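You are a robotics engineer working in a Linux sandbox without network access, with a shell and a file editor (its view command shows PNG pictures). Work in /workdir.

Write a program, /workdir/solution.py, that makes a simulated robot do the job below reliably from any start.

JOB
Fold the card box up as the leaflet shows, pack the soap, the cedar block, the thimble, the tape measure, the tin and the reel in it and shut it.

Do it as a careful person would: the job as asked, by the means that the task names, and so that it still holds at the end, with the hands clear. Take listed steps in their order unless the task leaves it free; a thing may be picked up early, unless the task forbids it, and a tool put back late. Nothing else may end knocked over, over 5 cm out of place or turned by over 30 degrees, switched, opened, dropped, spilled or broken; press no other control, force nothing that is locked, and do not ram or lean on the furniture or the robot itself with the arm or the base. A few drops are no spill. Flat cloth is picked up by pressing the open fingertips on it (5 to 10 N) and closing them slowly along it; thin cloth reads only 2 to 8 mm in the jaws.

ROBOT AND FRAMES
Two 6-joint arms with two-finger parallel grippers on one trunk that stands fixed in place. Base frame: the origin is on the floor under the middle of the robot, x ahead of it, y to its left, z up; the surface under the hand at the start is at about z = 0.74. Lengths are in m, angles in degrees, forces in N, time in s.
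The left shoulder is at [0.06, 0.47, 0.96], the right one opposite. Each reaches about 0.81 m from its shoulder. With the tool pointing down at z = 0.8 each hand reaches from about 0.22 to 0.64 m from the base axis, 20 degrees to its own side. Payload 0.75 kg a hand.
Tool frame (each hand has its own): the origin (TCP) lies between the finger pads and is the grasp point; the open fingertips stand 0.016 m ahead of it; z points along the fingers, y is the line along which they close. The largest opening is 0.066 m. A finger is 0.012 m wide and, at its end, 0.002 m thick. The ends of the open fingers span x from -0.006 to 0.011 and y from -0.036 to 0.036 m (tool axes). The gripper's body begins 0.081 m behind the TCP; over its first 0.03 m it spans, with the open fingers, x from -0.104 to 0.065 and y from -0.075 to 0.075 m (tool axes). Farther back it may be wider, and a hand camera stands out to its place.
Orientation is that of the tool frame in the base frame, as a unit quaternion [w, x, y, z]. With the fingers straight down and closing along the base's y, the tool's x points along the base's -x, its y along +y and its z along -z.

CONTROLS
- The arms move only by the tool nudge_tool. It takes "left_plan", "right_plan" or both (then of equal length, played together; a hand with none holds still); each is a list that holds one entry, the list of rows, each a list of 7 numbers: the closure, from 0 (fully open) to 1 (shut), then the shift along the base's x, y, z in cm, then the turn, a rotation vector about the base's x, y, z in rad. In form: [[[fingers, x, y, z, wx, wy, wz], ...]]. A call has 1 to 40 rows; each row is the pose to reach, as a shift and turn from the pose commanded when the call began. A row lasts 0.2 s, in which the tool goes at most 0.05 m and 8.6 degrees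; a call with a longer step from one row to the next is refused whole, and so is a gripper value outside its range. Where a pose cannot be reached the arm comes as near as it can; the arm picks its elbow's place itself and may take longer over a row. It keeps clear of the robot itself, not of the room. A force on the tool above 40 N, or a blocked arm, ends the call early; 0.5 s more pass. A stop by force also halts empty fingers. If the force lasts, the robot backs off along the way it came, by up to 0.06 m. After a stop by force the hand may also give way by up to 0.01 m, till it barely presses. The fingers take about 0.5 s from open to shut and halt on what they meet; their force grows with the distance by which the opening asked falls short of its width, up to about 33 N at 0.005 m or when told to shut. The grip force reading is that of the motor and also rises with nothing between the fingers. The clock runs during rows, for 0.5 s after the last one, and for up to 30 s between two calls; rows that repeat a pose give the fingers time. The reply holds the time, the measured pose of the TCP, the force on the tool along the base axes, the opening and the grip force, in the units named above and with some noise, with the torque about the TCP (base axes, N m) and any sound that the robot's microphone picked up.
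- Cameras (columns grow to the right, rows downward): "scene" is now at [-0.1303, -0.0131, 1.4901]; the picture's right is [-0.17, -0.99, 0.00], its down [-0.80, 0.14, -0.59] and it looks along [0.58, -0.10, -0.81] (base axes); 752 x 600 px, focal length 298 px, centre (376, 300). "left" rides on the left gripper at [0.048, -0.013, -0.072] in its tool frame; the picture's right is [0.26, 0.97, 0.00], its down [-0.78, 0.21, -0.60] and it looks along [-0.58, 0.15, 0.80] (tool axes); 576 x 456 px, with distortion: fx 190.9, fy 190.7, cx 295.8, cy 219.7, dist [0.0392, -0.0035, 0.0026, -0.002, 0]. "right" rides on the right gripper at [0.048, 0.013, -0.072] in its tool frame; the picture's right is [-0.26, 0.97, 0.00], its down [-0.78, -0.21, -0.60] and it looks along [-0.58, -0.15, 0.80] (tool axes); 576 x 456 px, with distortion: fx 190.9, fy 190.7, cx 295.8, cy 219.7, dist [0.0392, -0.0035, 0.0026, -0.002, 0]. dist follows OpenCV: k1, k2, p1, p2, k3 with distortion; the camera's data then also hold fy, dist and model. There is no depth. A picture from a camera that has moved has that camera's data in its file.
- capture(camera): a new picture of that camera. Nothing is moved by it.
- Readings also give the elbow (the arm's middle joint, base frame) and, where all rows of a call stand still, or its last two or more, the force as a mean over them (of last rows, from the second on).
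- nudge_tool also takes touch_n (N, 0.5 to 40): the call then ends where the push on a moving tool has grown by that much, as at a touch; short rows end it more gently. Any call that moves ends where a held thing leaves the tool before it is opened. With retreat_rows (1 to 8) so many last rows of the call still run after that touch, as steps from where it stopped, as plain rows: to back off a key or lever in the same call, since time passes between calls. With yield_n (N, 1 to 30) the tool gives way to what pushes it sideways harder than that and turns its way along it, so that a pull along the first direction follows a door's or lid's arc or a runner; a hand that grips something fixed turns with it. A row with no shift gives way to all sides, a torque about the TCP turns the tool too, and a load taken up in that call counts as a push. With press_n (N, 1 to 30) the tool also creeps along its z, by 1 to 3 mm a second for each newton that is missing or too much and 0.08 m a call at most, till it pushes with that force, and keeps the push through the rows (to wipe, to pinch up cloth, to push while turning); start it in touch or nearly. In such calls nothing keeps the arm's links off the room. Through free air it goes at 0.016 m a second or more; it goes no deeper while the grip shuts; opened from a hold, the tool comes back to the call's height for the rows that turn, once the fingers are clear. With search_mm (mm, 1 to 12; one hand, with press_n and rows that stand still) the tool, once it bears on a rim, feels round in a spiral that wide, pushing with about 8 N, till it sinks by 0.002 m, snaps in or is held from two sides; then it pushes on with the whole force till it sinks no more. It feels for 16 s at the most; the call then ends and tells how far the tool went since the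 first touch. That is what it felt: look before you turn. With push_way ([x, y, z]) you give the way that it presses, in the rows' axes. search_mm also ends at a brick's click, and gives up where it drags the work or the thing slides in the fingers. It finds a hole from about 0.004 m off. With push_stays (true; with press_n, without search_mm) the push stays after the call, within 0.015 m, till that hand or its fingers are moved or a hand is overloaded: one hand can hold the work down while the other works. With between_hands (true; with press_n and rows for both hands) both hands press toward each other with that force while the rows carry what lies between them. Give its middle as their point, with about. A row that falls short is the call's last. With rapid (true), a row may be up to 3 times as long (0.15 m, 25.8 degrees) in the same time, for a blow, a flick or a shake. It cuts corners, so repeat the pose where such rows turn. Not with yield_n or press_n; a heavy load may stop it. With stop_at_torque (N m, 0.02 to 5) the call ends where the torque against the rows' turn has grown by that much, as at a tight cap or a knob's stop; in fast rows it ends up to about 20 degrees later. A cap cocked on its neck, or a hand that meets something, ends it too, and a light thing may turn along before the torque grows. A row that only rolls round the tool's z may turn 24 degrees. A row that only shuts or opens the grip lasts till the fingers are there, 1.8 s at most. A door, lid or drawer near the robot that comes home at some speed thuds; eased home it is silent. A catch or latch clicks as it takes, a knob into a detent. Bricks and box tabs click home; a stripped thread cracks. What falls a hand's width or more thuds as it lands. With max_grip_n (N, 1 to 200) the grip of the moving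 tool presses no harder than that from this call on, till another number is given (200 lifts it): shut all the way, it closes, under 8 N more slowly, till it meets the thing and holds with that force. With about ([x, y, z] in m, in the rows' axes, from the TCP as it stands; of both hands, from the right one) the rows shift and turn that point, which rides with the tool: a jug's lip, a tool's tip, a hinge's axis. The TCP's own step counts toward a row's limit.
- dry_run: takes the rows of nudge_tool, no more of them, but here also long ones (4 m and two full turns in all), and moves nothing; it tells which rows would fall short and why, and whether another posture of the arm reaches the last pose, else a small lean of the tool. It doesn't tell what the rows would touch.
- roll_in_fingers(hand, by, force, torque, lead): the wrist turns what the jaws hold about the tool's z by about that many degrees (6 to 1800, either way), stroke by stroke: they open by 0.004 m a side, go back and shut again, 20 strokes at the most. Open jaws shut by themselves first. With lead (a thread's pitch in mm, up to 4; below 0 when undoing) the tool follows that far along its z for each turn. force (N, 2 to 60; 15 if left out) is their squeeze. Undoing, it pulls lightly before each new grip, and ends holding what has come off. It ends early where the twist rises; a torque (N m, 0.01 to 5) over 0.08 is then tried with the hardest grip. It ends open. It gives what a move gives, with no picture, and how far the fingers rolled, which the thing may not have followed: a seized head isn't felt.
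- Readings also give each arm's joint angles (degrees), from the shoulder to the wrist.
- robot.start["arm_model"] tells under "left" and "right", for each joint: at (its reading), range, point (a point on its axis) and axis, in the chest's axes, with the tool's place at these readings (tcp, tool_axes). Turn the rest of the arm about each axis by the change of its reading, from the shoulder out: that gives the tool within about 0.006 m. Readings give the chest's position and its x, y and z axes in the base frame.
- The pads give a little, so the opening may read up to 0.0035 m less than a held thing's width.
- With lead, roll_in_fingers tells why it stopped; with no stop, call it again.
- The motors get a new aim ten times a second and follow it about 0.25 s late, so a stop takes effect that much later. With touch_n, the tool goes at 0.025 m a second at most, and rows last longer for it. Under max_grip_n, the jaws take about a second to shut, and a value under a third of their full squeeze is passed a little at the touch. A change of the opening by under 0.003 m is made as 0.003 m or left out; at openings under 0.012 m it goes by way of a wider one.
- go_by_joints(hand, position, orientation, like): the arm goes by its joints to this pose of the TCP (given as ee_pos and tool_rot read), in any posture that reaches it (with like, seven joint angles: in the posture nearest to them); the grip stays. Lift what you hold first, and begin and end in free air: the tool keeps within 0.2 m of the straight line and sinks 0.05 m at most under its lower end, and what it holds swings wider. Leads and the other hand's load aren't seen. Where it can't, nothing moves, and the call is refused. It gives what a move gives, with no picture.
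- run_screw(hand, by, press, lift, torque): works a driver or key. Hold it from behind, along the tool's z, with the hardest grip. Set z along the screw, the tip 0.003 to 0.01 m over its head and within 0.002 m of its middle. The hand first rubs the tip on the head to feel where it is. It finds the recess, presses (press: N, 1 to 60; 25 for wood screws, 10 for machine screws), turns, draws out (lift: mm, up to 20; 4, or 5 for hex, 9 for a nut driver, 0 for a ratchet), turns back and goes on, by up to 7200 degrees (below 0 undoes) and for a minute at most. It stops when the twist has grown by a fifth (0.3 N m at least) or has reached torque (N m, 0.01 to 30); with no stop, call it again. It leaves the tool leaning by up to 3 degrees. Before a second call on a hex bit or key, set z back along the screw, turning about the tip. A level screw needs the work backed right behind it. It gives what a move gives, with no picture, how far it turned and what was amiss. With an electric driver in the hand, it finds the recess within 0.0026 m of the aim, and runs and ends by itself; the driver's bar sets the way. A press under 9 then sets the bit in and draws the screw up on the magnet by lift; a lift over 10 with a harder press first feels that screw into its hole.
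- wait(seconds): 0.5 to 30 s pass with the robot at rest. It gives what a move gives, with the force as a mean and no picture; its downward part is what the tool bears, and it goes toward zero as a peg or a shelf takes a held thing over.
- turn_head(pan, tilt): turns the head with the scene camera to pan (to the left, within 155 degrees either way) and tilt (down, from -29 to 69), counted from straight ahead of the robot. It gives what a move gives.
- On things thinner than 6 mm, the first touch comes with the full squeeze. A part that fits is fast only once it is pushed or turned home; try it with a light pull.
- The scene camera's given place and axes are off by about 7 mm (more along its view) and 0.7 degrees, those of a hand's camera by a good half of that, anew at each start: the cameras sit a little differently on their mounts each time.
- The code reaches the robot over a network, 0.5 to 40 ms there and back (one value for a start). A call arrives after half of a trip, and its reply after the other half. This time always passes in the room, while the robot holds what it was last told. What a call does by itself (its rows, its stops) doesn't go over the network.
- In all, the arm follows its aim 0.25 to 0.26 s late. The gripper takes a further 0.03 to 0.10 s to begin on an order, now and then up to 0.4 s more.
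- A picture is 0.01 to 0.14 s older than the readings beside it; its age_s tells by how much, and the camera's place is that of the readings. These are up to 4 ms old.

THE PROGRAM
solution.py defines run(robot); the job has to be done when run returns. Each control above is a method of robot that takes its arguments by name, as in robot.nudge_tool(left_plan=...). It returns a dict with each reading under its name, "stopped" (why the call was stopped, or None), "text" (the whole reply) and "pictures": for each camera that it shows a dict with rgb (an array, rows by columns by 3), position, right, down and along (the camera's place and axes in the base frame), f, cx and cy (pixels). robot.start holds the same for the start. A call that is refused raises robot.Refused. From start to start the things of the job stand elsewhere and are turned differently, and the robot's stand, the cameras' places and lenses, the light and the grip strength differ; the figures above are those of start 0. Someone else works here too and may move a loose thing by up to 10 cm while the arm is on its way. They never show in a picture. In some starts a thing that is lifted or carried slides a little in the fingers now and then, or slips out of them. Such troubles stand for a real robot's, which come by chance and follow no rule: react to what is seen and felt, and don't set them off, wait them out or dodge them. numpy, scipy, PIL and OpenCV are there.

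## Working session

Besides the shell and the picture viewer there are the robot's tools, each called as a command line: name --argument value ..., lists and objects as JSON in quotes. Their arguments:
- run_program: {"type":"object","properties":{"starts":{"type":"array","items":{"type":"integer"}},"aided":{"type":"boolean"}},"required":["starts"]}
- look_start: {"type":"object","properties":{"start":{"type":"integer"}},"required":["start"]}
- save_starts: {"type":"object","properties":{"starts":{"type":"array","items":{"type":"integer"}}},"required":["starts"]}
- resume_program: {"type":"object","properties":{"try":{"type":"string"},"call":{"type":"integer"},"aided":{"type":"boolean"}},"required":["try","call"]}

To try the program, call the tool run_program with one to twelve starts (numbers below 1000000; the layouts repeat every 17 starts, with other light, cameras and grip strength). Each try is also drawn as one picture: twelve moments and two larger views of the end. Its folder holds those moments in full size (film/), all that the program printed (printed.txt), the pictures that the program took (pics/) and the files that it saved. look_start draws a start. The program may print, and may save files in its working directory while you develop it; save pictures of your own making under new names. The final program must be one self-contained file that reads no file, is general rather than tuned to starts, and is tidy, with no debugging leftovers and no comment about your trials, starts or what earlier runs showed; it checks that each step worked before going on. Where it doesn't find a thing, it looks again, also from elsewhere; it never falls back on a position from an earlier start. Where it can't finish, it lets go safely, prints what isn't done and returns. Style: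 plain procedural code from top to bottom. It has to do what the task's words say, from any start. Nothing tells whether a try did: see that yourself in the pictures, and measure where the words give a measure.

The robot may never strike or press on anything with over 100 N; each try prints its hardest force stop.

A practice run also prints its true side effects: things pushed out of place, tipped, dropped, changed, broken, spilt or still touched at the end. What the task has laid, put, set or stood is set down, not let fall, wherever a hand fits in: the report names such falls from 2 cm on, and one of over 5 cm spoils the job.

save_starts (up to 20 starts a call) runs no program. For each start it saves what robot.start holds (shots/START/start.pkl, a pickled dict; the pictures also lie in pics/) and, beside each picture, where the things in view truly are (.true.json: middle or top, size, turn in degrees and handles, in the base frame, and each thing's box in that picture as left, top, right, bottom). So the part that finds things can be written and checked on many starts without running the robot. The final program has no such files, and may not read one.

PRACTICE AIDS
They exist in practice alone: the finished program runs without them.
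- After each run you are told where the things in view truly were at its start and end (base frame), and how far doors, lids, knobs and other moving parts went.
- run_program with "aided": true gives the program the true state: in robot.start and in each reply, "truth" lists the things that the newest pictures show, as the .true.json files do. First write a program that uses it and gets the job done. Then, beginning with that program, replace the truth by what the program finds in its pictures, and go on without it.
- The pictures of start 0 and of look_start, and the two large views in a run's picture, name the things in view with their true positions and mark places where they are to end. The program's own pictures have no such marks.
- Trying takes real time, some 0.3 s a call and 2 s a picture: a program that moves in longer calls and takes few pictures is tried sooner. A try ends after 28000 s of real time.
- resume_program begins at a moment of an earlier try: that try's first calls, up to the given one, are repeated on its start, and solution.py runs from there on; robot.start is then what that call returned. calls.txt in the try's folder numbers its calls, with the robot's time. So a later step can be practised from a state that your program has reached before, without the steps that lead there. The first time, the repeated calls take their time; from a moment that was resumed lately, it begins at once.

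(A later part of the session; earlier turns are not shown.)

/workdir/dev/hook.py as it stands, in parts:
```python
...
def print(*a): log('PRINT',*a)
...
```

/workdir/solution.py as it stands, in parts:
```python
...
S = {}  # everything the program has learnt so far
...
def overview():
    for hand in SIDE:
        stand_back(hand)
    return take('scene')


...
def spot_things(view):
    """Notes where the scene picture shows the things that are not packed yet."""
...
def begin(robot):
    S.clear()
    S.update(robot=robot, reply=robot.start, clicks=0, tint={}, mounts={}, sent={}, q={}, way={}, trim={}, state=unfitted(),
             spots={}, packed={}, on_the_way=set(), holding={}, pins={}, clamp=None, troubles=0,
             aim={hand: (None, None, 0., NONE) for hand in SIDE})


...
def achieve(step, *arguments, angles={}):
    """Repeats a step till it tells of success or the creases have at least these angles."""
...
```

run_program --starts '[217,224,225,226,227,228,229,230,231,232,233,234]'

```text
start 217: the program ran to its end; ended at 1297 s after 800 calls; force stops 0; side effects: none; picture: runs/109_start217/film.png
truly, at the start (base frame, m): card box middle [0.447, 0.075, 0.741], turned 166.0 degrees; soap middle [0.505, 0.413, 0.75], turned 101.0 degrees; card box inside top [0.446, 0.073, 0.743], turned 166.0 degrees; cedar block middle [0.357, -0.328, 0.749], turned -131.0 degrees; thimble middle [0.526, -0.262, 0.751], turned -92.0 degrees; tape measure middle [0.698, -0.305, 0.748], turned 48.0 degrees; tin middle [0.289, 0.393, 0.749], turned 140.0 degrees; reel middle [0.643, 0.093, 0.752], turned 53.0 degrees; card box right side middle [0.33, 0.104, 0.741], turned to 0.0 degrees (shut 90.0, open 0.0); card box right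 front ear middle [0.356, 0.208, 0.741], turned to -0.0 degrees (shut 90.0, open 0.0); card box right back ear middle [0.304, 0.002, 0.741], turned to 0.0 degrees (shut 90.0, open 0.0); card box right lid wing middle [0.289, -0.102, 0.741], turned to 0.0 degrees (shut 90.0, open 0.0); card box front wall middle [0.472, 0.177, 0.741], turned to -0.0 degrees (shut 90.0, open 0.0); card box wall top middle [0.479, 0.204, 0.741], turned to -0.0 degrees (shut 90.0, open 0.0); card box back wall middle [0.421, -0.028, 0.741], turned to -0.0 degrees (shut 90.0, open 0.0); card box lid middle [0.397, -0.125, 0.741], turned to 0.0 degrees (shut 90.0, open 0.0)
truly, at the end (base frame, m): card box middle [0.394, 0.01, 0.741], turned -179.0 degrees; drum head middle [0.368, -0.755, 0.749], turned -90.0 degrees; drum shell middle [0.565, -0.72, 0.802], turned -90.0 degrees
truly, parts that move: card box right side turns from 90 (shut) to 0 (open) degrees: 0 at the start, 0 to 131.2 on the way, 89.6 at the end; card box right front ear turns from 90 (shut) to 0 (open) degrees: -0 at the start, -0 to 144 on the way, 89.7 at the end; card box right back ear turns from 90 (shut) to 0 (open) degrees: 0 at the start, 0 to 145.7 on the way, 89.5 at the end; card box right lid wing turns from 90 (shut) to 0 (open) degrees: 0 at the start, -0.2 to 172 on the way, 98.1 at the end; card box front wall turns from 90 (shut) to 0 (open) degrees: -0 at the start, -0 to 91.4 on the way, 89.4 at the end; card box wall top turns from 90 (shut) to 0 (open) degrees: -0 at the start, -0 to 97.6 on the way, 83 at the end; card box back wall turns from 90 (shut) to 0 (open) degrees: -0 at the start, -1.3 to 90.5 on the way, 87.5 at the end; card box lid turns from 90 (shut) to 0 (open) degrees: 0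 at the start, -0.4 to 94.4 on the way, 94.4 at the end
pack thimble: stopped in row 16 (right hand): the held thing left the tool; the commanded pose is now the measured one
The box is folded and shut.
All things are packed.

start 224: the program ran to its end; ended at 1370 s after 838 calls; force stops 0; side effects: none; picture: runs/109_start224/film.png
truly, at the start (base frame, m): card box middle [0.461, 0.038, 0.741], turned 170.0 degrees; soap middle [0.327, 0.25, 0.75], turned 178.0 degrees; card box inside top [0.461, 0.036, 0.743], turned 170.0 degrees; cedar block middle [0.466, -0.359, 0.749], turned 149.0 degrees; thimble middle [0.665, -0.249, 0.751], turned 0.0 degrees; tape measure middle [0.3, -0.329, 0.748], turned 110.0 degrees; tin middle [0.578, 0.314, 0.749], turned -100.0 degrees; reel middle [0.5, 0.265, 0.752], turned -121.0 degrees; card box right lid wing middle [0.317, -0.15, 0.741], turned to 0.0 degrees (shut 90.0, open 0.0); card box right back ear middle [0.325, -0.045, 0.741], turned to 0.0 degrees (shut 90.0, open 0.0); card box lid middle [0.426, -0.165, 0.741], turned to 0.0 degrees (shut 90.0, open 0.0); card box back wall middle [0.443, -0.066, 0.741], turned to -0.0 degrees (shut 90.0, open 0.0); card box right side middle [0.342, 0.058, 0.741], turned to 0.0 degrees (shut 90.0, open 0.0); card box lid flap middle [0.41, -0.26, 0.741], turned to 0.0 degrees (shut 90.0, open 0.0); card box right front ear middle [0.36, 0.164, 0.741], turned to -0.0 degrees (shut 90.0, open 0.0); card box left lid wing middle [0.535, -0.187, 0.741], turned to 0.0 degrees (shut 90.0, open 0.0)
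truly, at the end (base frame, m): card box middle [0.406, 0.003, 0.741], turned 180.0 degrees
truly, parts that move: card box right lid wing turns from 90 (shut) to 0 (open) degrees: 0 at the start, -0.1 to 166.7 on the way, 97.9 at the end; card box right back ear turns from 90 (shut) to 0 (open) degrees: 0 at the start, 0 to 145 on the way, 90 at the end; card box lid turns from 90 (shut) to 0 (open) degrees: 0 at the start, -0.8 to 94.9 on the way, 94.9 at the end; card box back wall turns from 90 (shut) to 0 (open) degrees: -0 at the start, -0 to 90.5 on the way, 87.6 at the end; card box right side turns from 90 (shut) to 0 (open) degrees: 0 at the start, 0 to 132 on the way, 89.7 at the end; card box lid flap turns from 90 (shut) to 0 (open) degrees: 0 at the start, -29.2 to 104.7 on the way, 84.8 at the end; card box right front ear turns from 90 (shut) to 0 (open) degrees: -0 at the start, -0 to 148.4 on the way, 89.6 at the end; card box left lid wing turns from 90 (shut) to 0 (open) degrees: 0 at the start, 0 to 165.6 on the way, 96.6 at the end
clear table: stopped in row 6 (right hand): the held thing left the tool; the commanded pose is now the measured one
fold side far: the box has moved
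pack reel: the reel is not in the fingers
The box is folded and shut.
All things are packed.

start 225: the program ran to its end; ended at 1245 s after 742 calls; force stops 0; side effects: none; picture: runs/109_start225/film.png
truly, at the start (base frame, m): card box middle [0.477, 0.011, 0.741], turned 175.0 degrees; soap middle [0.321, 0.267, 0.75], turned -178.0 degrees; card box inside top [0.477, 0.01, 0.743], turned 175.0 degrees; cedar block middle [0.607, -0.363, 0.749], turned 130.0 degrees; thimble middle [0.281, -0.293, 0.751], turned -144.0 degrees; tape measure middle [0.32, -0.374, 0.748], turned -85.0 degrees; tin middle [0.627, 0.255, 0.749], turned -8.0 degrees; reel middle [0.524, 0.27, 0.752], turned 6.0 degrees; card box right front ear middle [0.366, 0.128, 0.741], turned to -0.0 degrees (shut 90.0, open 0.0); card box front wall middle [0.486, 0.117, 0.741], turned to -0.0 degrees (shut 90.0, open 0.0); card box wall top middle [0.488, 0.144, 0.741], turned to -0.0 degrees (shut 90.0, open 0.0); card box right side middle [0.357, 0.021, 0.741], turned to 0.0 degrees (shut 90.0, open 0.0); card box inner wall middle [0.49, 0.171, 0.741], turned to 0.0 degrees (shut 90.0, open 0.0); card box right lid wing middle [0.35, -0.188, 0.741], turned to 0.0 degrees (shut 90.0, open 0.0); card box right back ear middle [0.349, -0.084, 0.741], turned to 0.0 degrees (shut 90.0, open 0.0); card box left front ear middle [0.606, 0.109, 0.741], turned to -0.0 degrees (shut 90.0, open 0.0)
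truly, at the end (base frame, m): card box middle [0.396, 0.008, 0.741], turned -179.0 degrees
truly, parts that move: card box right front ear turns from 90 (shut) to 0 (open) degrees: -0 at the start, -0 to 149.6 on the way, 90.5 at the end; card box front wall turns from 90 (shut) to 0 (open) degrees: -0 at the start, -0 to 91.5 on the way, 89.4 at the end; card box wall top turns from 90 (shut) to 0 (open) degrees: -0 at the start, -0 to 97.6 on the way, 85 at the end; card box right side turns from 90 (shut) to 0 (open) degrees: 0 at the start, 0 to 132.1 on the way, 90.2 at the end; card box inner wall turns from 90 (shut) to 0 (open) degrees: 0 at the start, -0.8 to 110.5 on the way, 94.2 at the end; card box right lid wing turns from 90 (shut) to 0 (open) degrees: 0 at the start, 0 to 165.4 on the way, 96.7 at the end; card box right back ear turns from 90 (shut) to 0 (open) degrees: 0 at the start, 0 to 143.8 on the way, 89.5 at the end; card box left front ear turns from 90 (shut) to 0 (open) degrees: -0 at the start, -1.5 to 148.2 on the way, 89.6 at the end
The box is folded and shut.
All things are packed.

start 226: the program ran to its end; ended at 1270 s after 745 calls; force stops 0; side effects: none; picture: runs/109_start226/film.png
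truly, at the start (base frame, m): card box middle [0.337, -0.077, 0.741], turned -148.0 degrees; soap middle [0.504, 0.238, 0.75], turned 72.0 degrees; card box inside top [0.338, -0.079, 0.743], turned -148.0 degrees; cedar block middle [0.27, -0.311, 0.749], turned 85.0 degrees; thimble middle [0.369, -0.464, 0.751], turned -84.0 degrees; tape measure middle [0.601, -0.384, 0.748], turned -54.0 degrees; tin middle [0.519, 0.334, 0.749], turned 92.0 degrees; reel middle [0.249, 0.339, 0.752], turned 11.0 degrees; card box left front ear middle [0.382, 0.078, 0.741], turned to -0.0 degrees (shut 90.0, open 0.0); card box wall top middle [0.267, 0.036, 0.741], turned to -0.0 degrees (shut 90.0, open 0.0); card box front wall middle [0.281, 0.012, 0.741], turned to -0.0 degrees (shut 90.0, open 0.0); card box inner wall middle [0.252, 0.058, 0.741], turned to 0.0 degrees (shut 90.0, open 0.0); card box left side middle [0.44, -0.013, 0.741], turned to 0.0 degrees (shut 90.0, open 0.0); card box right lid wing middle [0.355, -0.313, 0.741], turned to 0.0 degrees (shut 90.0, open 0.0); card box lid middle [0.447, -0.252, 0.741], turned to 0.0 degrees (shut 90.0, open 0.0); card box lid flap middle [0.497, -0.334, 0.741], turned to 0.0 degrees (shut 90.0, open 0.0)
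truly, at the end (base frame, m): card box middle [0.405, 0.01, 0.741], turned -179.0 degrees
truly, parts that move: card box left front ear turns from 90 (shut) to 0 (open) degrees: -0 at the start, -1.4 to 144.4 on the way, 89.6 at the end; card box wall top turns from 90 (shut) to 0 (open) degrees: -0 at the start, -0 to 97.5 on the way, 81.7 at the end; card box front wall turns from 90 (shut) to 0 (open) degrees: -0 at the start, -0 to 91.4 on the way, 89.5 at the end; card box inner wall turns from 90 (shut) to 0 (open) degrees: 0 at the start, -2 to 105.8 on the way, 97.4 at the end; card box left side turns from 90 (shut) to 0 (open) degrees: 0 at the start, 0 to 135 on the way, 89.5 at the end; card box right lid wing turns from 90 (shut) to 0 (open) degrees: 0 at the start, 0 to 172 on the way, 103.3 at the end; card box lid turns from 90 (shut) to 0 (open) degrees: 0 at the start, -0.8 to 94.2 on the way, 94.2 at the end; card box lid flap turns from 90 (shut) to 0 (open) degrees: 0 at the start, -24.2 to 104.5 on the way, 85.6 at the end
fold side far: the box has moved
The box is folded and shut.
All things are packed.

start 227: the program ran to its end; ended at 1208 s after 705 calls; force stops 0; side effects: none; picture: runs/109_start227/film.png
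truly, at the start (base frame, m): card box middle [0.452, -0.073, 0.741], turned 12.0 degrees; soap middle [0.428, 0.318, 0.75], turned 37.0 degrees; card box inside top [0.452, -0.071, 0.743], turned 12.0 degrees; cedar block middle [0.617, -0.493, 0.749], turned -94.0 degrees; thimble middle [0.487, -0.321, 0.751], turned 158.0 degrees; tape measure middle [0.703, -0.363, 0.748], turned 53.0 degrees; tin middle [0.392, 0.415, 0.749], turned 146.0 degrees; reel middle [0.343, 0.308, 0.752], turned -77.0 degrees; card box left front ear middle [0.356, -0.203, 0.741], turned to -0.0 degrees (shut 90.0, open 0.0); card box front wall middle [0.473, -0.177, 0.741], turned to -0.0 degrees (shut 90.0, open 0.0); card box wall top middle [0.479, -0.204, 0.741], turned to -0.0 degrees (shut 90.0, open 0.0); card box left side middle [0.334, -0.098, 0.741], turned to 0.0 degrees (shut 90.0, open 0.0); card box left lid wing middle [0.301, 0.109, 0.741], turned to 0.0 degrees (shut 90.0, open 0.0); card box inner wall middle [0.484, -0.23, 0.741], turned to 0.0 degrees (shut 90.0, open 0.0); card box lid middle [0.41, 0.129, 0.741], turned to 0.0 degrees (shut 90.0, open 0.0); card box lid flap middle [0.391, 0.223, 0.741], turned to 0.0 degrees (shut 90.0, open 0.0)
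truly, at the end (base frame, m): card box middle [0.403, -0.002, 0.741], turned -2.0 degrees
truly, parts that move: card box left front ear turns from 90 (shut) to 0 (open) degrees: -0 at the start, -0 to 144.1 on the way, 89.6 at the end; card box front wall turns from 90 (shut) to 0 (open) degrees: -0 at the start, -0 to 91.4 on the way, 89.4 at the end; card box wall top turns from 90 (shut) to 0 (open) degrees: -0 at the start, -0 to 98.3 on the way, 86.3 at the end; card box left side turns from 90 (shut) to 0 (open) degrees: 0 at the start, 0 to 132.9 on the way, 89.6 at the end; card box left lid wing turns from 90 (shut) to 0 (open) degrees: 0 at the start, -0.5 to 164.8 on the way, 96.1 at the end; card box inner wall turns from 90 (shut) to 0 (open) degrees: 0 at the start, -3 to 110.1 on the way, 92.9 at the end; card box lid turns from 90 (shut) to 0 (open) degrees: 0 at the start, -0.9 to 94.6 on the way, 94.6 at the end; card box lid flap turns from 90 (shut) to 0 (open) degrees: 0 at the start, -29.2 to 104.1 on the way, 85.1 at the end
The box is folded and shut.
All things are packed.

start 228: the program ran to its end; ended at 1240 s after 756 calls; force stops 0; side effects: none; picture: runs/109_start228/film.png
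truly, at the start (base frame, m): card box middle [0.451, 0.01, 0.741], turned -174.0 degrees; soap middle [0.57, 0.316, 0.75], turned -145.0 degrees; card box inside top [0.451, 0.009, 0.743], turned -174.0 degrees; cedar block middle [0.404, -0.362, 0.749], turned -159.0 degrees; thimble middle [0.612, -0.432, 0.751], turned -69.0 degrees; tape measure middle [0.283, -0.286, 0.748], turned -47.0 degrees; tin middle [0.456, 0.268, 0.749], turned 136.0 degrees; reel middle [0.378, 0.354, 0.752], turned -112.0 degrees; card box right back ear middle [0.343, -0.107, 0.741], turned to 0.0 degrees (shut 90.0, open 0.0); card box right front ear middle [0.32, 0.104, 0.741], turned to -0.0 degrees (shut 90.0, open 0.0); card box right lid wing middle [0.364, -0.21, 0.741], turned to 0.0 degrees (shut 90.0, open 0.0); card box right side middle [0.331, -0.003, 0.741], turned to 0.0 degrees (shut 90.0, open 0.0); card box back wall middle [0.463, -0.095, 0.741], turned to -0.0 degrees (shut 90.0, open 0.0); card box front wall middle [0.44, 0.116, 0.741], turned to -0.0 degrees (shut 90.0, open 0.0); card box wall top middle [0.437, 0.143, 0.741], turned to -0.0 degrees (shut 90.0, open 0.0); card box inner wall middle [0.434, 0.17, 0.741], turned to 0.0 degrees (shut 90.0, open 0.0)
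truly, at the end (base frame, m): card box middle [0.398, 0.003, 0.741], turned -180.0 degrees
truly, parts that move: card box right back ear turns from 90 (shut) to 0 (open) degrees: 0 at the start, 0 to 144.2 on the way, 89.6 at the end; card box right front ear turns from 90 (shut) to 0 (open) degrees: -0 at the start, -0 to 148.8 on the way, 90 at the end; card box right lid wing turns from 90 (shut) to 0 (open) degrees: 0 at the start, -0.4 to 162.3 on the way, 95.6 at the end; card box right side turns from 90 (shut) to 0 (open) degrees: 0 at the start, 0 to 133.8 on the way, 89.8 at the end; card box back wall turns from 90 (shut) to 0 (open) degrees: -0 at the start, -2.1 to 90.5 on the way, 87.6 at the end; card box front wall turns from 90 (shut) to 0 (open) degrees: -0 at the start, -0 to 91.5 on the way, 89.5 at the end; card box wall top turns from 90 (shut) to 0 (open) degrees: -0 at the start, -0 to 97.6 on the way, 80.1 at the end; card box inner wall turns from 90 (shut) to 0 (open) degrees: 0 at the start, -2.3 to 110.4 on the way, 98.9 at the end
The box is folded and shut.
All things are packed.

start 229: the program ran to its end; ended at 1210 s after 739 calls; force stops 0; side effects: none; picture: runs/109_start229/film.png
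truly, at the start (base frame, m): card box middle [0.485, 0.01, 0.741], turned 166.0 degrees; soap middle [0.415, 0.371, 0.75], turned 84.0 degrees; card box inside top [0.485, 0.008, 0.743], turned 166.0 degrees; cedar block middle [0.584, -0.458, 0.749], turned -83.0 degrees; thimble middle [0.526, -0.419, 0.751], turned 63.0 degrees; tape measure middle [0.623, -0.27, 0.748], turned 33.0 degrees; tin middle [0.345, 0.281, 0.749], turned 76.0 degrees; reel middle [0.516, 0.268, 0.752], turned 68.0 degrees; card box right front ear middle [0.394, 0.143, 0.741], turned to -0.0 degrees (shut 90.0, open 0.0); card box right side middle [0.368, 0.039, 0.741], turned to 0.0 degrees (shut 90.0, open 0.0); card box front wall middle [0.511, 0.112, 0.741], turned to -0.0 degrees (shut 90.0, open 0.0); card box wall top middle [0.517, 0.139, 0.741], turned to -0.0 degrees (shut 90.0, open 0.0); card box inner wall middle [0.524, 0.165, 0.741], turned to 0.0 degrees (shut 90.0, open 0.0); card box right back ear middle [0.343, -0.063, 0.741], turned to 0.0 degrees (shut 90.0, open 0.0); card box right lid wing middle [0.328, -0.167, 0.741], turned to 0.0 degrees (shut 90.0, open 0.0); card box lid middle [0.436, -0.19, 0.741], turned to 0.0 degrees (shut 90.0, open 0.0)
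truly, at the end (base frame, m): card box middle [0.393, 0.007, 0.741], turned -180.0 degrees
truly, parts that move: card box right front ear turns from 90 (shut) to 0 (open) degrees: -0 at the start, -0 to 146.9 on the way, 89.6 at the end; card box right side turns from 90 (shut) to 0 (open) degrees: 0 at the start, 0 to 132 on the way, 89.6 at the end; card box front wall turns from 90 (shut) to 0 (open) degrees: -0 at the start, -0 to 91.4 on the way, 89.4 at the end; card box wall top turns from 90 (shut) to 0 (open) degrees: -0 at the start, -0 to 98.8 on the way, 85.8 at the end; card box inner wall turns from 90 (shut) to 0 (open) degrees: 0 at the start, -3.2 to 107 on the way, 93.3 at the end; card box right back ear turns from 90 (shut) to 0 (open) degrees: 0 at the start, 0 to 145 on the way, 90 at the end; card box right lid wing turns from 90 (shut) to 0 (open) degrees: 0 at the start, 0 to 164.6 on the way, 95.7 at the end; card box lid turns from 90 (shut) to 0 (open) degrees: 0 at the start, -0.5 to 94.6 on the way, 94.6 at the end
The box is folded and shut.
All things are packed.

start 230: the program ran to its end; ended at 1260 s after 798 calls; force stops 0; side effects: none; picture: runs/109_start230/film.png
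truly, at the start (base frame, m): card box middle [0.477, -0.007, 0.741], turned 171.0 degrees; soap middle [0.47, 0.279, 0.75], turned -73.0 degrees; card box inside top [0.476, -0.009, 0.743], turned 171.0 degrees; cedar block middle [0.652, -0.227, 0.749], turned 110.0 degrees; thimble middle [0.511, -0.423, 0.751], turned 9.0 degrees; tape measure middle [0.599, -0.387, 0.748], turned 6.0 degrees; tin middle [0.652, 0.231, 0.749], turned 102.0 degrees; reel middle [0.55, 0.23, 0.752], turned 82.0 degrees; card box right lid wing middle [0.335, -0.197, 0.741], turned to 0.0 degrees (shut 90.0, open 0.0); card box lid middle [0.445, -0.211, 0.741], turned to -0.0 degrees (shut 90.0, open 0.0); card box right back ear middle [0.342, -0.093, 0.741], turned to 0.0 degrees (shut 90.0, open 0.0); card box lid flap middle [0.43, -0.306, 0.741], turned to 0.0 degrees (shut 90.0, open 0.0); card box back wall middle [0.46, -0.112, 0.741], turned to -0.0 degrees (shut 90.0, open 0.0); card box left lid wing middle [0.554, -0.231, 0.741], turned to 0.0 degrees (shut 90.0, open 0.0); card box right side middle [0.357, 0.011, 0.741], turned to 0.0 degrees (shut 90.0, open 0.0); card box left back ear middle [0.58, -0.13, 0.741], turned to 0.0 degrees (shut 90.0, open 0.0)
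truly, at the end (base frame, m): card box middle [0.44, 0.01, 0.741], turned -179.0 degrees
truly, parts that move: card box right lid wing turns from 90 (shut) to 0 (open) degrees: 0 at the start, -0.4 to 165.2 on the way, 96.3 at the end; card box lid turns from 90 (shut) to 0 (open) degrees: -0 at the start, -0.4 to 94.9 on the way, 94.9 at the end; card box right back ear turns from 90 (shut) to 0 (open) degrees: 0 at the start, 0 to 145.8 on the way, 89.5 at the end; card box lid flap turns from 90 (shut) to 0 (open) degrees: 0 at the start, -31.7 to 106.4 on the way, 84.9 at the end; card box back wall turns from 90 (shut) to 0 (open) degrees: -0 at the start, -1.4 to 90.5 on the way, 87.6 at the end; card box left lid wing turns from 90 (shut) to 0 (open) degrees: 0 at the start, 0 to 165.9 on the way, 97.1 at the end; card box right side turns from 90 (shut) to 0 (open) degrees: 0 at the start, 0 to 131.7 on the way, 89.6 at the end; card box left back ear turns from 90 (shut) to 0 (open) degrees: 0 at the start, -0.5 to 146 on the way, 91.6 at the end
clear table: the soap is not in the fingers
The box is folded and shut.
All things are packed.

start 231: the program ran to its end; ended at 1263 s after 771 calls; force stops 0; side effects: none; picture: runs/109_start231/film.png
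truly, at the start (base frame, m): card box middle [0.377, 0.029, 0.741], turned -161.0 degrees; soap middle [0.286, 0.288, 0.75], turned -114.0 degrees; card box inside top [0.378, 0.028, 0.743], turned -161.0 degrees; cedar block middle [0.33, -0.474, 0.749], turned -122.0 degrees; thimble middle [0.622, -0.394, 0.751], turned -58.0 degrees; tape measure middle [0.553, -0.45, 0.748], turned 109.0 degrees; tin middle [0.426, 0.294, 0.749], turned -119.0 degrees; reel middle [0.64, 0.367, 0.752], turned 127.0 degrees; card box front wall middle [0.342, 0.129, 0.741], turned to -0.0 degrees (shut 90.0, open 0.0); card box wall top middle [0.333, 0.155, 0.741], turned to -0.0 degrees (shut 90.0, open 0.0); card box left front ear middle [0.456, 0.17, 0.741], turned to -0.0 degrees (shut 90.0, open 0.0); card box inner wall middle [0.324, 0.18, 0.741], turned to 0.0 degrees (shut 90.0, open 0.0); card box right lid wing middle [0.343, -0.205, 0.741], turned to 0.0 degrees (shut 90.0, open 0.0); card box lid middle [0.446, -0.165, 0.741], turned to 0.0 degrees (shut 90.0, open 0.0); card box lid flap middle [0.478, -0.256, 0.741], turned to 0.0 degrees (shut 90.0, open 0.0); card box left side middle [0.491, 0.069, 0.741], turned to 0.0 degrees (shut 90.0, open 0.0)
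truly, at the end (base frame, m): card box middle [0.403, 0.006, 0.741], turned 180.0 degrees
truly, parts that move: card box front wall turns from 90 (shut) to 0 (open) degrees: -0 at the start, -0 to 91.5 on the way, 89.5 at the end; card box wall top turns from 90 (shut) to 0 (open) degrees: -0 at the start, -1.2 to 97.5 on the way, 79.8 at the end; card box left front ear turns from 90 (shut) to 0 (open) degrees: -0 at the start, -1.8 to 148.7 on the way, 89.6 at the end; card box inner wall turns from 90 (shut) to 0 (open) degrees: 0 at the start, 0 to 109 on the way, 99.2 at the end; card box right lid wing turns from 90 (shut) to 0 (open) degrees: 0 at the start, 0 to 172 on the way, 99 at the end; card box lid turns from 90 (shut) to 0 (open) degrees: 0 at the start, -0.7 to 94.3 on the way, 94.3 at the end; card box lid flap turns from 90 (shut) to 0 (open) degrees: 0 at the start, -26.2 to 106.7 on the way, 85.4 at the end; card box left side turns from 90 (shut) to 0 (open) degrees: 0 at the start, 0 to 135.2 on the way, 89.5 at the end
fold side far: the box has moved
bend flap: go_by_joints refused: it found no way there; nothing moved
pack soap: a joint of the left arm is at its end
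The box is folded and shut.
All things are packed.

start 232: the program ran to its end; ended at 1310 s after 800 calls; force stops 0; side effects: none; picture: runs/109_start232/film.png
truly, at the start (base frame, m): card box middle [0.443, -0.026, 0.741], turned -3.0 degrees; soap middle [0.574, 0.424, 0.75], turned 90.0 degrees; card box inside top [0.443, -0.025, 0.743], turned -3.0 degrees; cedar block middle [0.349, -0.341, 0.749], turned 111.0 degrees; thimble middle [0.63, -0.059, 0.751], turned -50.0 degrees; tape measure middle [0.63, -0.293, 0.748], turned -177.0 degrees; tin middle [0.736, 0.34, 0.749], turned 35.0 degrees; reel middle [0.529, 0.333, 0.752], turned -7.0 degrees; card box left front ear middle [0.316, -0.126, 0.741], turned to -0.0 degrees (shut 90.0, open 0.0); card box wall top middle [0.435, -0.159, 0.741], turned to -0.0 degrees (shut 90.0, open 0.0); card box front wall middle [0.436, -0.132, 0.741], turned to -0.0 degrees (shut 90.0, open 0.0); card box inner wall middle [0.433, -0.186, 0.741], turned to 0.0 degrees (shut 90.0, open 0.0); card box left side middle [0.322, -0.019, 0.741], turned to 0.0 degrees (shut 90.0, open 0.0); card box left lid wing middle [0.345, 0.189, 0.741], turned to 0.0 degrees (shut 90.0, open 0.0); card box lid middle [0.455, 0.18, 0.741], turned to 0.0 degrees (shut 90.0, open 0.0); card box lid flap middle [0.46, 0.276, 0.741], turned to 0.0 degrees (shut 90.0, open 0.0)
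truly, at the end (base frame, m): card box middle [0.406, 0.002, 0.741], turned -1.0 degrees
truly, parts that move: card box left front ear turns from 90 (shut) to 0 (open) degrees: -0 at the start, -0 to 145.1 on the way, 90 at the end; card box wall top turns from 90 (shut) to 0 (open) degrees: -0 at the start, -2.2 to 98.4 on the way, 86.3 at the end; card box front wall turns from 90 (shut) to 0 (open) degrees: -0 at the start, -0 to 91.4 on the way, 89.4 at the end; card box inner wall turns from 90 (shut) to 0 (open) degrees: 0 at the start, 0 to 108.4 on the way, 92.8 at the end; card box left side turns from 90 (shut) to 0 (open) degrees: 0 at the start, 0 to 130.4 on the way, 89.6 at the end; card box left lid wing turns from 90 (shut) to 0 (open) degrees: 0 at the start, 0 to 163.6 on the way, 96.1 at the end; card box lid turns from 90 (shut) to 0 (open) degrees: 0 at the start, -0.4 to 94.6 on the way, 94.6 at the end; card box lid flap turns from 90 (shut) to 0 (open) degrees: 0 at the start, -28.6 to 104.2 on the way, 85.1 at the end
pack soap: stopped in row 5 (left hand): the held thing left the tool; the commanded pose is now the measured one
The box is folded and shut.
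All things are packed.

start 233: the program ran to its end; ended at 1242 s after 738 calls; force stops 0; side effects: none; picture: runs/109_start233/film.png
truly, at the start (base frame, m): card box middle [0.418, 0.077, 0.741], turned 178.0 degrees; soap middle [0.365, 0.345, 0.75], turned -33.0 degrees; card box inside top [0.418, 0.076, 0.743], turned 178.0 degrees; cedar block middle [0.568, -0.324, 0.749], turned -159.0 degrees; thimble middle [0.623, -0.189, 0.751], turned -9.0 degrees; tape measure middle [0.492, -0.322, 0.748], turned -178.0 degrees; tin middle [0.344, 0.424, 0.749], turned -173.0 degrees; reel middle [0.628, 0.406, 0.752], turned 113.0 degrees; card box right lid wing middle [0.302, -0.129, 0.741], turned to 0.0 degrees (shut 90.0, open 0.0); card box right back ear middle [0.295, -0.024, 0.741], turned to 0.0 degrees (shut 90.0, open 0.0); card box lid middle [0.412, -0.129, 0.741], turned to 0.0 degrees (shut 90.0, open 0.0); card box back wall middle [0.415, -0.028, 0.741], turned to -0.0 degrees (shut 90.0, open 0.0); card box lid flap middle [0.409, -0.225, 0.741], turned to 0.0 degrees (shut 90.0, open 0.0); card box right side middle [0.298, 0.081, 0.741], turned to 0.0 degrees (shut 90.0, open 0.0); card box left lid wing middle [0.523, -0.135, 0.741], turned to 0.0 degrees (shut 90.0, open 0.0); card box left back ear middle [0.536, -0.031, 0.741], turned to 0.0 degrees (shut 90.0, open 0.0)
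truly, at the end (base frame, m): card box middle [0.399, 0.003, 0.741], turned -180.0 degrees; drum head middle [0.418, -0.755, 0.749], turned -90.0 degrees
truly, parts that move: card box right lid wing turns from 90 (shut) to 0 (open) degrees: 0 at the start, -0.1 to 162.7 on the way, 93.8 at the end; card box right back ear turns from 90 (shut) to 0 (open) degrees: 0 at the start, 0 to 141.3 on the way, 89.6 at the end; card box lid turns from 90 (shut) to 0 (open) degrees: 0 at the start, -0.4 to 93.7 on the way, 93.7 at the end; card box back wall turns from 90 (shut) to 0 (open) degrees: -0 at the start, -1.3 to 90.5 on the way, 88.8 at the end; card box lid flap turns from 90 (shut) to 0 (open) degrees: 0 at the start, -30.1 to 109.5 on the way, 86.3 at the end; card box right side turns from 90 (shut) to 0 (open) degrees: 0 at the start, 0 to 133.8 on the way, 89.5 at the end; card box left lid wing turns from 90 (shut) to 0 (open) degrees: 0 at the start, 0 to 167.3 on the way, 100.3 at the end; card box left back ear turns from 90 (shut) to 0 (open) degrees: 0 at the start, -2.3 to 143.7 on the way, 91.2 at the end
The box is folded and shut.
All things are packed.

start 234: the program ran to its end; ended at 1232 s after 731 calls; force stops 0; side effects: none; picture: runs/109_start234/film.png
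truly, at the start (base frame, m): card box middle [0.447, 0.075, 0.741], turned 166.0 degrees; soap middle [0.505, 0.413, 0.75], turned 101.0 degrees; card box inside top [0.446, 0.073, 0.743], turned 166.0 degrees; cedar block middle [0.357, -0.328, 0.749], turned -131.0 degrees; thimble middle [0.526, -0.262, 0.751], turned -92.0 degrees; tape measure middle [0.698, -0.305, 0.748], turned 48.0 degrees; tin middle [0.289, 0.393, 0.749], turned 140.0 degrees; reel middle [0.643, 0.093, 0.752], turned 53.0 degrees; card box right lid wing middle [0.289, -0.102, 0.741], turned to 0.0 degrees (shut 90.0, open 0.0); card box lid middle [0.397, -0.125, 0.741], turned to 0.0 degrees (shut 90.0, open 0.0); card box right back ear middle [0.304, 0.002, 0.741], turned to 0.0 degrees (shut 90.0, open 0.0); card box back wall middle [0.421, -0.028, 0.741], turned to -0.0 degrees (shut 90.0, open 0.0); card box lid flap middle [0.374, -0.219, 0.741], turned to 0.0 degrees (shut 90.0, open 0.0); card box right side middle [0.33, 0.104, 0.741], turned to 0.0 degrees (shut 90.0, open 0.0); card box left lid wing middle [0.503, -0.155, 0.741], turned to 0.0 degrees (shut 90.0, open 0.0); card box right front ear middle [0.356, 0.208, 0.741], turned to -0.0 degrees (shut 90.0, open 0.0)
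truly, at the end (base frame, m): card box middle [0.394, 0.007, 0.741], turned -180.0 degrees; drum head middle [0.368, -0.755, 0.749], turned -90.0 degrees; drum shell middle [0.565, -0.72, 0.802], turned -90.0 degrees
truly, parts that move: card box right lid wing turns from 90 (shut) to 0 (open) degrees: 0 at the start, 0 to 164.1 on the way, 96.2 at the end; card box lid turns from 90 (shut) to 0 (open) degrees: 0 at the start, -0.4 to 94.6 on the way, 94.6 at the end; card box right back ear turns from 90 (shut) to 0 (open) degrees: 0 at the start, 0 to 145.2 on the way, 90 at the end; card box back wall turns from 90 (shut) to 0 (open) degrees: -0 at the start, -1.4 to 90.5 on the way, 87.5 at the end; card box lid flap turns from 90 (shut) to 0 (open) degrees: 0 at the start, -28.9 to 104.3 on the way, 85.1 at the end; card box right side turns from 90 (shut) to 0 (open) degrees: 0 at the start, 0 to 132.1 on the way, 89.6 at the end; card box left lid wing turns from 90 (shut) to 0 (open) degrees: 0 at the start, 0 to 166.8 on the way, 98 at the end; card box right front ear turns from 90 (shut) to 0 (open) degrees: -0 at the start, -0 to 144.1 on the way, 89.6 at the end
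The box is folded and shut.
All things are packed.
```

```bash
cd /workdir; cmp solution.py dev/final_109.py && echo same; cat dev/ends.py; python3 dev/ends.py 109; ls runs/109_start217/pics/*.png | xargs -n1 basename | tail -32 | tr '\n' ' '
```

```text
same
# ends.py RUN : per start, the hand's look into the open box before the lid is lowered, and the last look at the shut box
import sys,glob,cv2,numpy as np
cells=[]
for d in sorted(glob.glob(f'/workdir/runs/{sys.argv[1]}_start*')):
    hands=[p for p in sorted(glob.glob(d+'/pics/*.png'),key=lambda p:int(p.split('/')[-1].split('_')[0])) if 'scene' not in p]
    scenes=[p for p in sorted(glob.glob(d+'/pics/*_scene.png'),key=lambda p:int(p.split('/')[-1].split('_')[0]))]
    a=cv2.imread(scenes[-4]); b=cv2.imread(scenes[-1]); c=cv2.imread(hands[-1])
    a=cv2.resize(a[245:355,300:460],(320,220),interpolation=cv2.INTER_CUBIC)
    b=cv2.resize(b[245:355,300:460],(320,220),interpolation=cv2.INTER_CUBIC)
    im=np.hstack([a,b]); cv2.putText(im,d.split('start')[-1],(5,20),0,.6,(255,255,0),2); cells.append(im)
while len(cells)%2: cells.append(0*cells[0])
cv2.imwrite('/workdir/dev/v.png',np.vstack([np.hstack(cells[i:i+2]) for i in range(0,len(cells),2)]))
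715_scene.png 717_left.png 719_left.png 721_left.png 723_left.png 725_left.png 728_right.png 732_scene.png 733_left.png 741_scene.png 742_left.png 748_scene.png 751_right.png 764_scene.png 765_left.png 769_scene.png 770_left.png 776_scene.png 779_right.png 784_scene.png 785_right.png 794_scene.png 795_left.png 798_scene.png 799_left.png 804_scene.png 805_right.png 811_scene.png 812_left.png 813_right.png 832_scene.png 833_left.png 
```

View /workdir/dev/v.png

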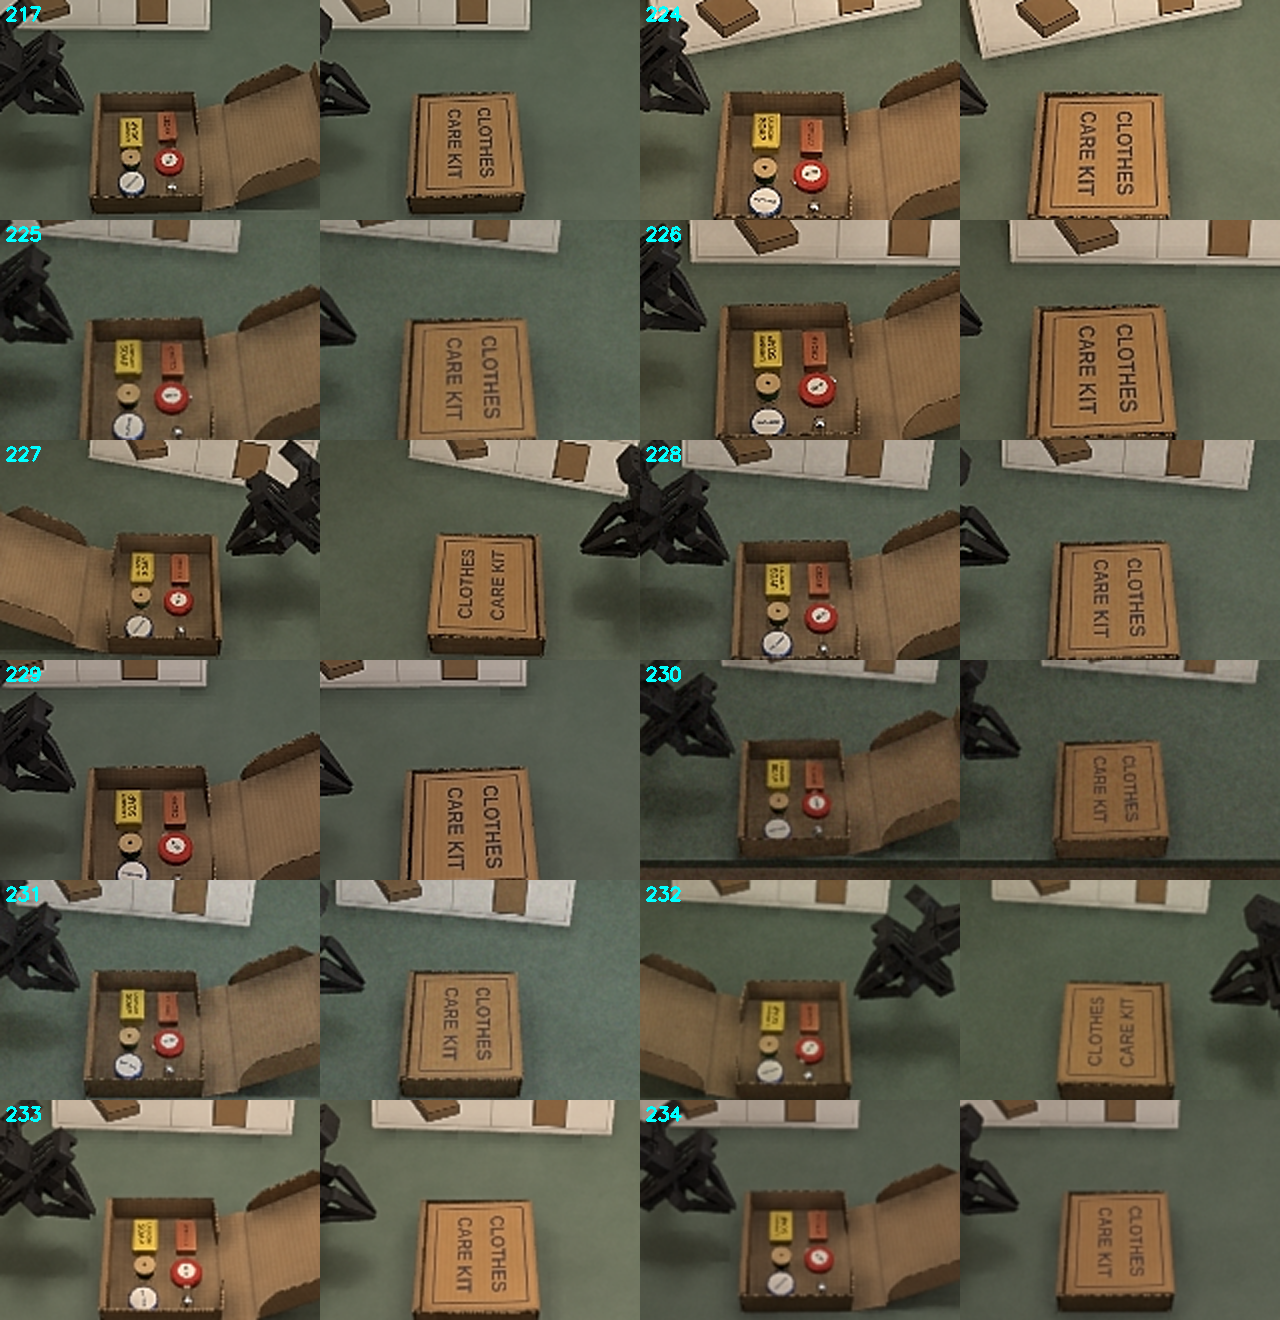

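```bash
cd /workdir && python3 - <<'EOF'
import glob,cv2,numpy as np
c=[]
for d in ('109_start229','108_start218','108_start220'):
    s=sorted(glob.glob(f'runs/{d}/pics/*_scene.png'),key=lambda p:int(p.split('/')[-1].split('_')[0]))
    im=cv2.resize(cv2.imread(s[-4])[270:390,300:440],(420,360),interpolation=cv2.INTER_CUBIC); cv2.putText(im,d,(5,20),0,.6,(255,255,0),2); c.append(im)
cv2.imwrite('dev/v1.png',np.hstack(c))
EOF
```

```text
(no output)
```

View /workdir/dev/v1.png

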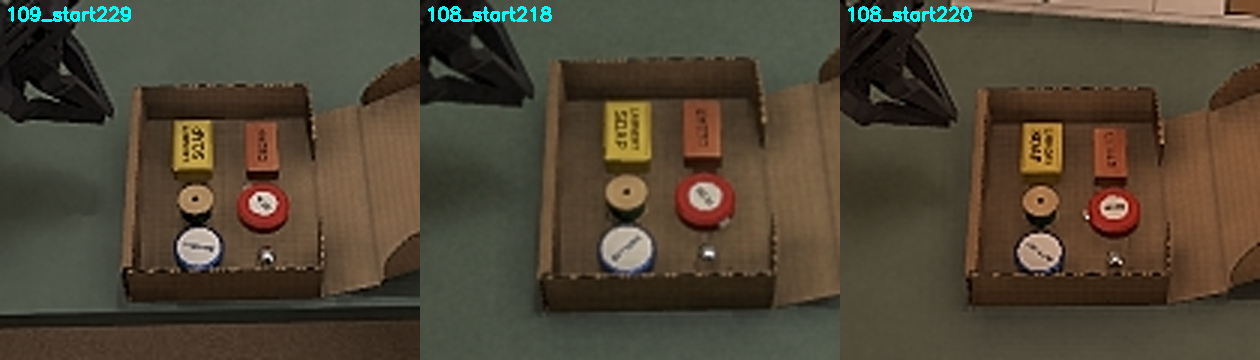

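resume_program --try "108_start217" --call 44

```text
start 217: the program ran to its end; ended at 115 s after 62 calls; force stops 0; side effects: none; picture: runs/110_start217/film.png
truly, at the start (base frame, m): card box middle [0.447, 0.075, 0.741], turned 166.0 degrees; soap middle [0.505, 0.413, 0.75], turned 101.0 degrees; card box inside top [0.446, 0.073, 0.743], turned 166.0 degrees; cedar block middle [0.357, -0.328, 0.749], turned -131.0 degrees; thimble middle [0.526, -0.262, 0.751], turned -92.0 degrees; tape measure middle [0.698, -0.305, 0.748], turned 48.0 degrees; tin middle [0.289, 0.393, 0.749], turned 140.0 degrees; reel middle [0.643, 0.093, 0.752], turned 53.0 degrees; card box right side middle [0.33, 0.104, 0.741], turned to 0.0 degrees (shut 90.0, open 0.0); card box right front ear middle [0.356, 0.208, 0.741], turned to -0.0 degrees (shut 90.0, open 0.0); card box right back ear middle [0.304, 0.002, 0.741], turned to 0.0 degrees (shut 90.0, open 0.0); card box right lid wing middle [0.289, -0.102, 0.741], turned to 0.0 degrees (shut 90.0, open 0.0); card box front wall middle [0.472, 0.177, 0.741], turned to -0.0 degrees (shut 90.0, open 0.0); card box wall top middle [0.479, 0.204, 0.741], turned to -0.0 degrees (shut 90.0, open 0.0); card box back wall middle [0.421, -0.028, 0.741], turned to -0.0 degrees (shut 90.0, open 0.0); card box lid middle [0.397, -0.125, 0.741], turned to 0.0 degrees (shut 90.0, open 0.0)
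truly, at the end (base frame, m): card box middle [0.447, 0.075, 0.741], turned 166.0 degrees; soap middle [0.505, 0.413, 0.75], turned 101.0 degrees; card box inside top [0.446, 0.073, 0.743], turned 166.0 degrees; cedar block middle [0.357, -0.328, 0.749], turned -131.0 degrees; thimble middle [0.526, -0.262, 0.751], turned -92.0 degrees; tape measure middle [0.698, -0.305, 0.748], turned 48.0 degrees; tin middle [0.289, 0.393, 0.749], turned 140.0 degrees; reel middle [0.632, 0.023, 0.752], turned 57.0 degrees; drum head middle [0.368, -0.755, 0.749], turned -90.0 degrees; drum shell middle [0.565, -0.72, 0.802], turned -90.0 degrees; card box lid flap middle [0.374, -0.219, 0.741], turned to 0.0 degrees (shut 90.0, open 0.0); card box right front ear middle [0.356, 0.208, 0.741], turned to -0.0 degrees (shut 90.0, open 0.0)
truly, parts that move: card box right side turns from 90 (shut) to 0 (open) degrees: 0 at the start, 0 to 0 on the way, 0 at the end; card box right front ear turns from 90 (shut) to 0 (open) degrees: -0 at the start, -0 to -0 on the way, -0 at the end; card box right back ear turns from 90 (shut) to 0 (open) degrees: 0 at the start, 0 to 0 on the way, 0 at the end; card box right lid wing turns from 90 (shut) to 0 (open) degrees: 0 at the start, 0 to 0 on the way, 0 at the end; card box front wall turns from 90 (shut) to 0 (open) degrees: -0 at the start, -0 to -0 on the way, -0 at the end; card box wall top turns from 90 (shut) to 0 (open) degrees: -0 at the start, -0 to -0 on the way, -0 at the end; card box back wall turns from 90 (shut) to 0 (open) degrees: -0 at the start, -0 to -0 on the way, -0 at the end; card box lid turns from 90 (shut) to 0 (open) degrees: 0 at the start, 0 to 0 on the way, 0 at the end
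clear table: the reel is out of reach
clear table: the reel is out of reach
clear table: the reel is out of reach
clear table: the reel is out of reach
clear table: the reel is out of reach
clear table: the reel is out of reach
Not done: "clear table" and the steps after it.
Not packed: soap, reel, tin, cedar block, tape measure, thimble.
```

```bash
cd /workdir; cp dev/final_109.py solution.py; cat >> solution.py <<'EOF'


def run(robot):
    import pickle
    begin(robot)
    achieve(calibrate)
    spot_things(overview())
    pickle.dump({k: v for k, v in S.items() if k in ('state', 'spots', 'edge', 'ends', 'leaflet outline', 'front', 'lid')}, open('S.pkl', 'wb'))
    print(S['spots'], S['edge'], S['ends'], S['leaflet outline'].round(3).tolist(), np.degrees(S['state']['left']), np.degrees(S['state']['right']))
EOF
```

```text
(no output)
```

resume_program --try "108_start217" --call 44

```text
start 217: the program ran to its end; ended at 114 s after 53 calls; force stops 0; side effects: none; picture: runs/111_start217/film.png
truly, at the start (base frame, m): card box middle [0.447, 0.075, 0.741], turned 166.0 degrees; soap middle [0.505, 0.413, 0.75], turned 101.0 degrees; card box inside top [0.446, 0.073, 0.743], turned 166.0 degrees; cedar block middle [0.357, -0.328, 0.749], turned -131.0 degrees; thimble middle [0.526, -0.262, 0.751], turned -92.0 degrees; tape measure middle [0.698, -0.305, 0.748], turned 48.0 degrees; tin middle [0.289, 0.393, 0.749], turned 140.0 degrees; reel middle [0.643, 0.093, 0.752], turned 53.0 degrees; card box right side middle [0.33, 0.104, 0.741], turned to 0.0 degrees (shut 90.0, open 0.0); card box right front ear middle [0.356, 0.208, 0.741], turned to -0.0 degrees (shut 90.0, open 0.0); card box right back ear middle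 [0.304, 0.002, 0.741], turned to 0.0 degrees (shut 90.0, open 0.0); card box right lid wing middle [0.289, -0.102, 0.741], turned to 0.0 degrees (shut 90.0, open 0.0); card box front wall middle [0.472, 0.177, 0.741], turned to -0.0 degrees (shut 90.0, open 0.0); card box wall top middle [0.479, 0.204, 0.741], turned to -0.0 degrees (shut 90.0, open 0.0); card box back wall middle [0.421, -0.028, 0.741], turned to -0.0 degrees (shut 90.0, open 0.0); card box lid middle [0.397, -0.125, 0.741], turned to 0.0 degrees (shut 90.0, open 0.0)
truly, at the end (base frame, m): card box middle [0.447, 0.075, 0.741], turned 166.0 degrees; soap middle [0.505, 0.413, 0.75], turned 101.0 degrees; card box inside top [0.446, 0.073, 0.743], turned 166.0 degrees; cedar block middle [0.357, -0.328, 0.749], turned -131.0 degrees; thimble middle [0.526, -0.262, 0.751], turned -92.0 degrees; tape measure middle [0.698, -0.305, 0.748], turned 48.0 degrees; tin middle [0.289, 0.393, 0.749], turned 140.0 degrees; reel middle [0.632, 0.023, 0.752], turned 57.0 degrees; drum head middle [0.368, -0.755, 0.749], turned -90.0 degrees; drum shell middle [0.565, -0.72, 0.802], turned -90.0 degrees; card box lid flap middle [0.374, -0.219, 0.741], turned to 0.0 degrees (shut 90.0, open 0.0); card box right front ear middle [0.356, 0.208, 0.741], turned to -0.0 degrees (shut 90.0, open 0.0)
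truly, parts that move: card box right side turns from 90 (shut) to 0 (open) degrees: 0 at the start, 0 to 0 on the way, 0 at the end; card box right front ear turns from 90 (shut) to 0 (open) degrees: -0 at the start, -0 to -0 on the way, -0 at the end; card box right back ear turns from 90 (shut) to 0 (open) degrees: 0 at the start, 0 to 0 on the way, 0 at the end; card box right lid wing turns from 90 (shut) to 0 (open) degrees: 0 at the start, 0 to 0 on the way, 0 at the end; card box front wall turns from 90 (shut) to 0 (open) degrees: -0 at the start, -0 to -0 on the way, -0 at the end; card box wall top turns from 90 (shut) to 0 (open) degrees: -0 at the start, -0 to -0 on the way, -0 at the end; card box back wall turns from 90 (shut) to 0 (open) degrees: -0 at the start, -0 to -0 on the way, -0 at the end; card box lid turns from 90 (shut) to 0 (open) degrees: 0 at the start, 0 to 0 on the way, 0 at the end
calibrate: the cameras do not agree on the blank
{'soap': array([ 0.51394209,  0.40558999, 95.30691388]), 'reel': array([6.45395837e-01, 1.70186409e-02, 1.78674107e+02]), 'tin': array([ 0.29884398,  0.38468318, 45.07140231]), 'cedar block': array([ 0.36983733, -0.33384631, 48.88932291]), 'tape measure': array([ 0.70343149, -0.30987075, 46.88848531]), 'thimble': array([ 0.53308843, -0.26708844, 61.33306313])} 0.24600000000000005 (np.float64(-0.5519999999999998), np.float64(0.6360000000000012)) [[0.8489999771118164, 0.3330000042915344], [0.8460000157356262, 0.3330000042915344], [0.7919999957084656, 0.32100000977516174], [0.7319999933242798, 0.3059999942779541], [0.7229999899864197, 0.30300000309944153], [0.7170000076293945, 0.30000001192092896], [0.7139999866485596, 0.296999990940094], [0.7110000252723694, 0.21899999678134918], [0.7049999833106995, -0.006000000052154064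], [0.7049999833106995, -0.11699999868869781], [0.7319999933242798, -0.11999999731779099], [0.8489999771118164, -0.13199999928474426]] [-1.43524344 -1.97004954  0.69129683  4.00597267 -2.11820358 -0.84651256] [ 0.33100822  0.04499189  0.27156768 -2.13038074 -2.69881471  0.08304821]
```

```bash
cd /workdir && cp dev/final_109.py solution.py; ls runs/111_start217
```

```text
S.pkl
calls.txt
film
film.png
pics
printed.txt
solution.py
```

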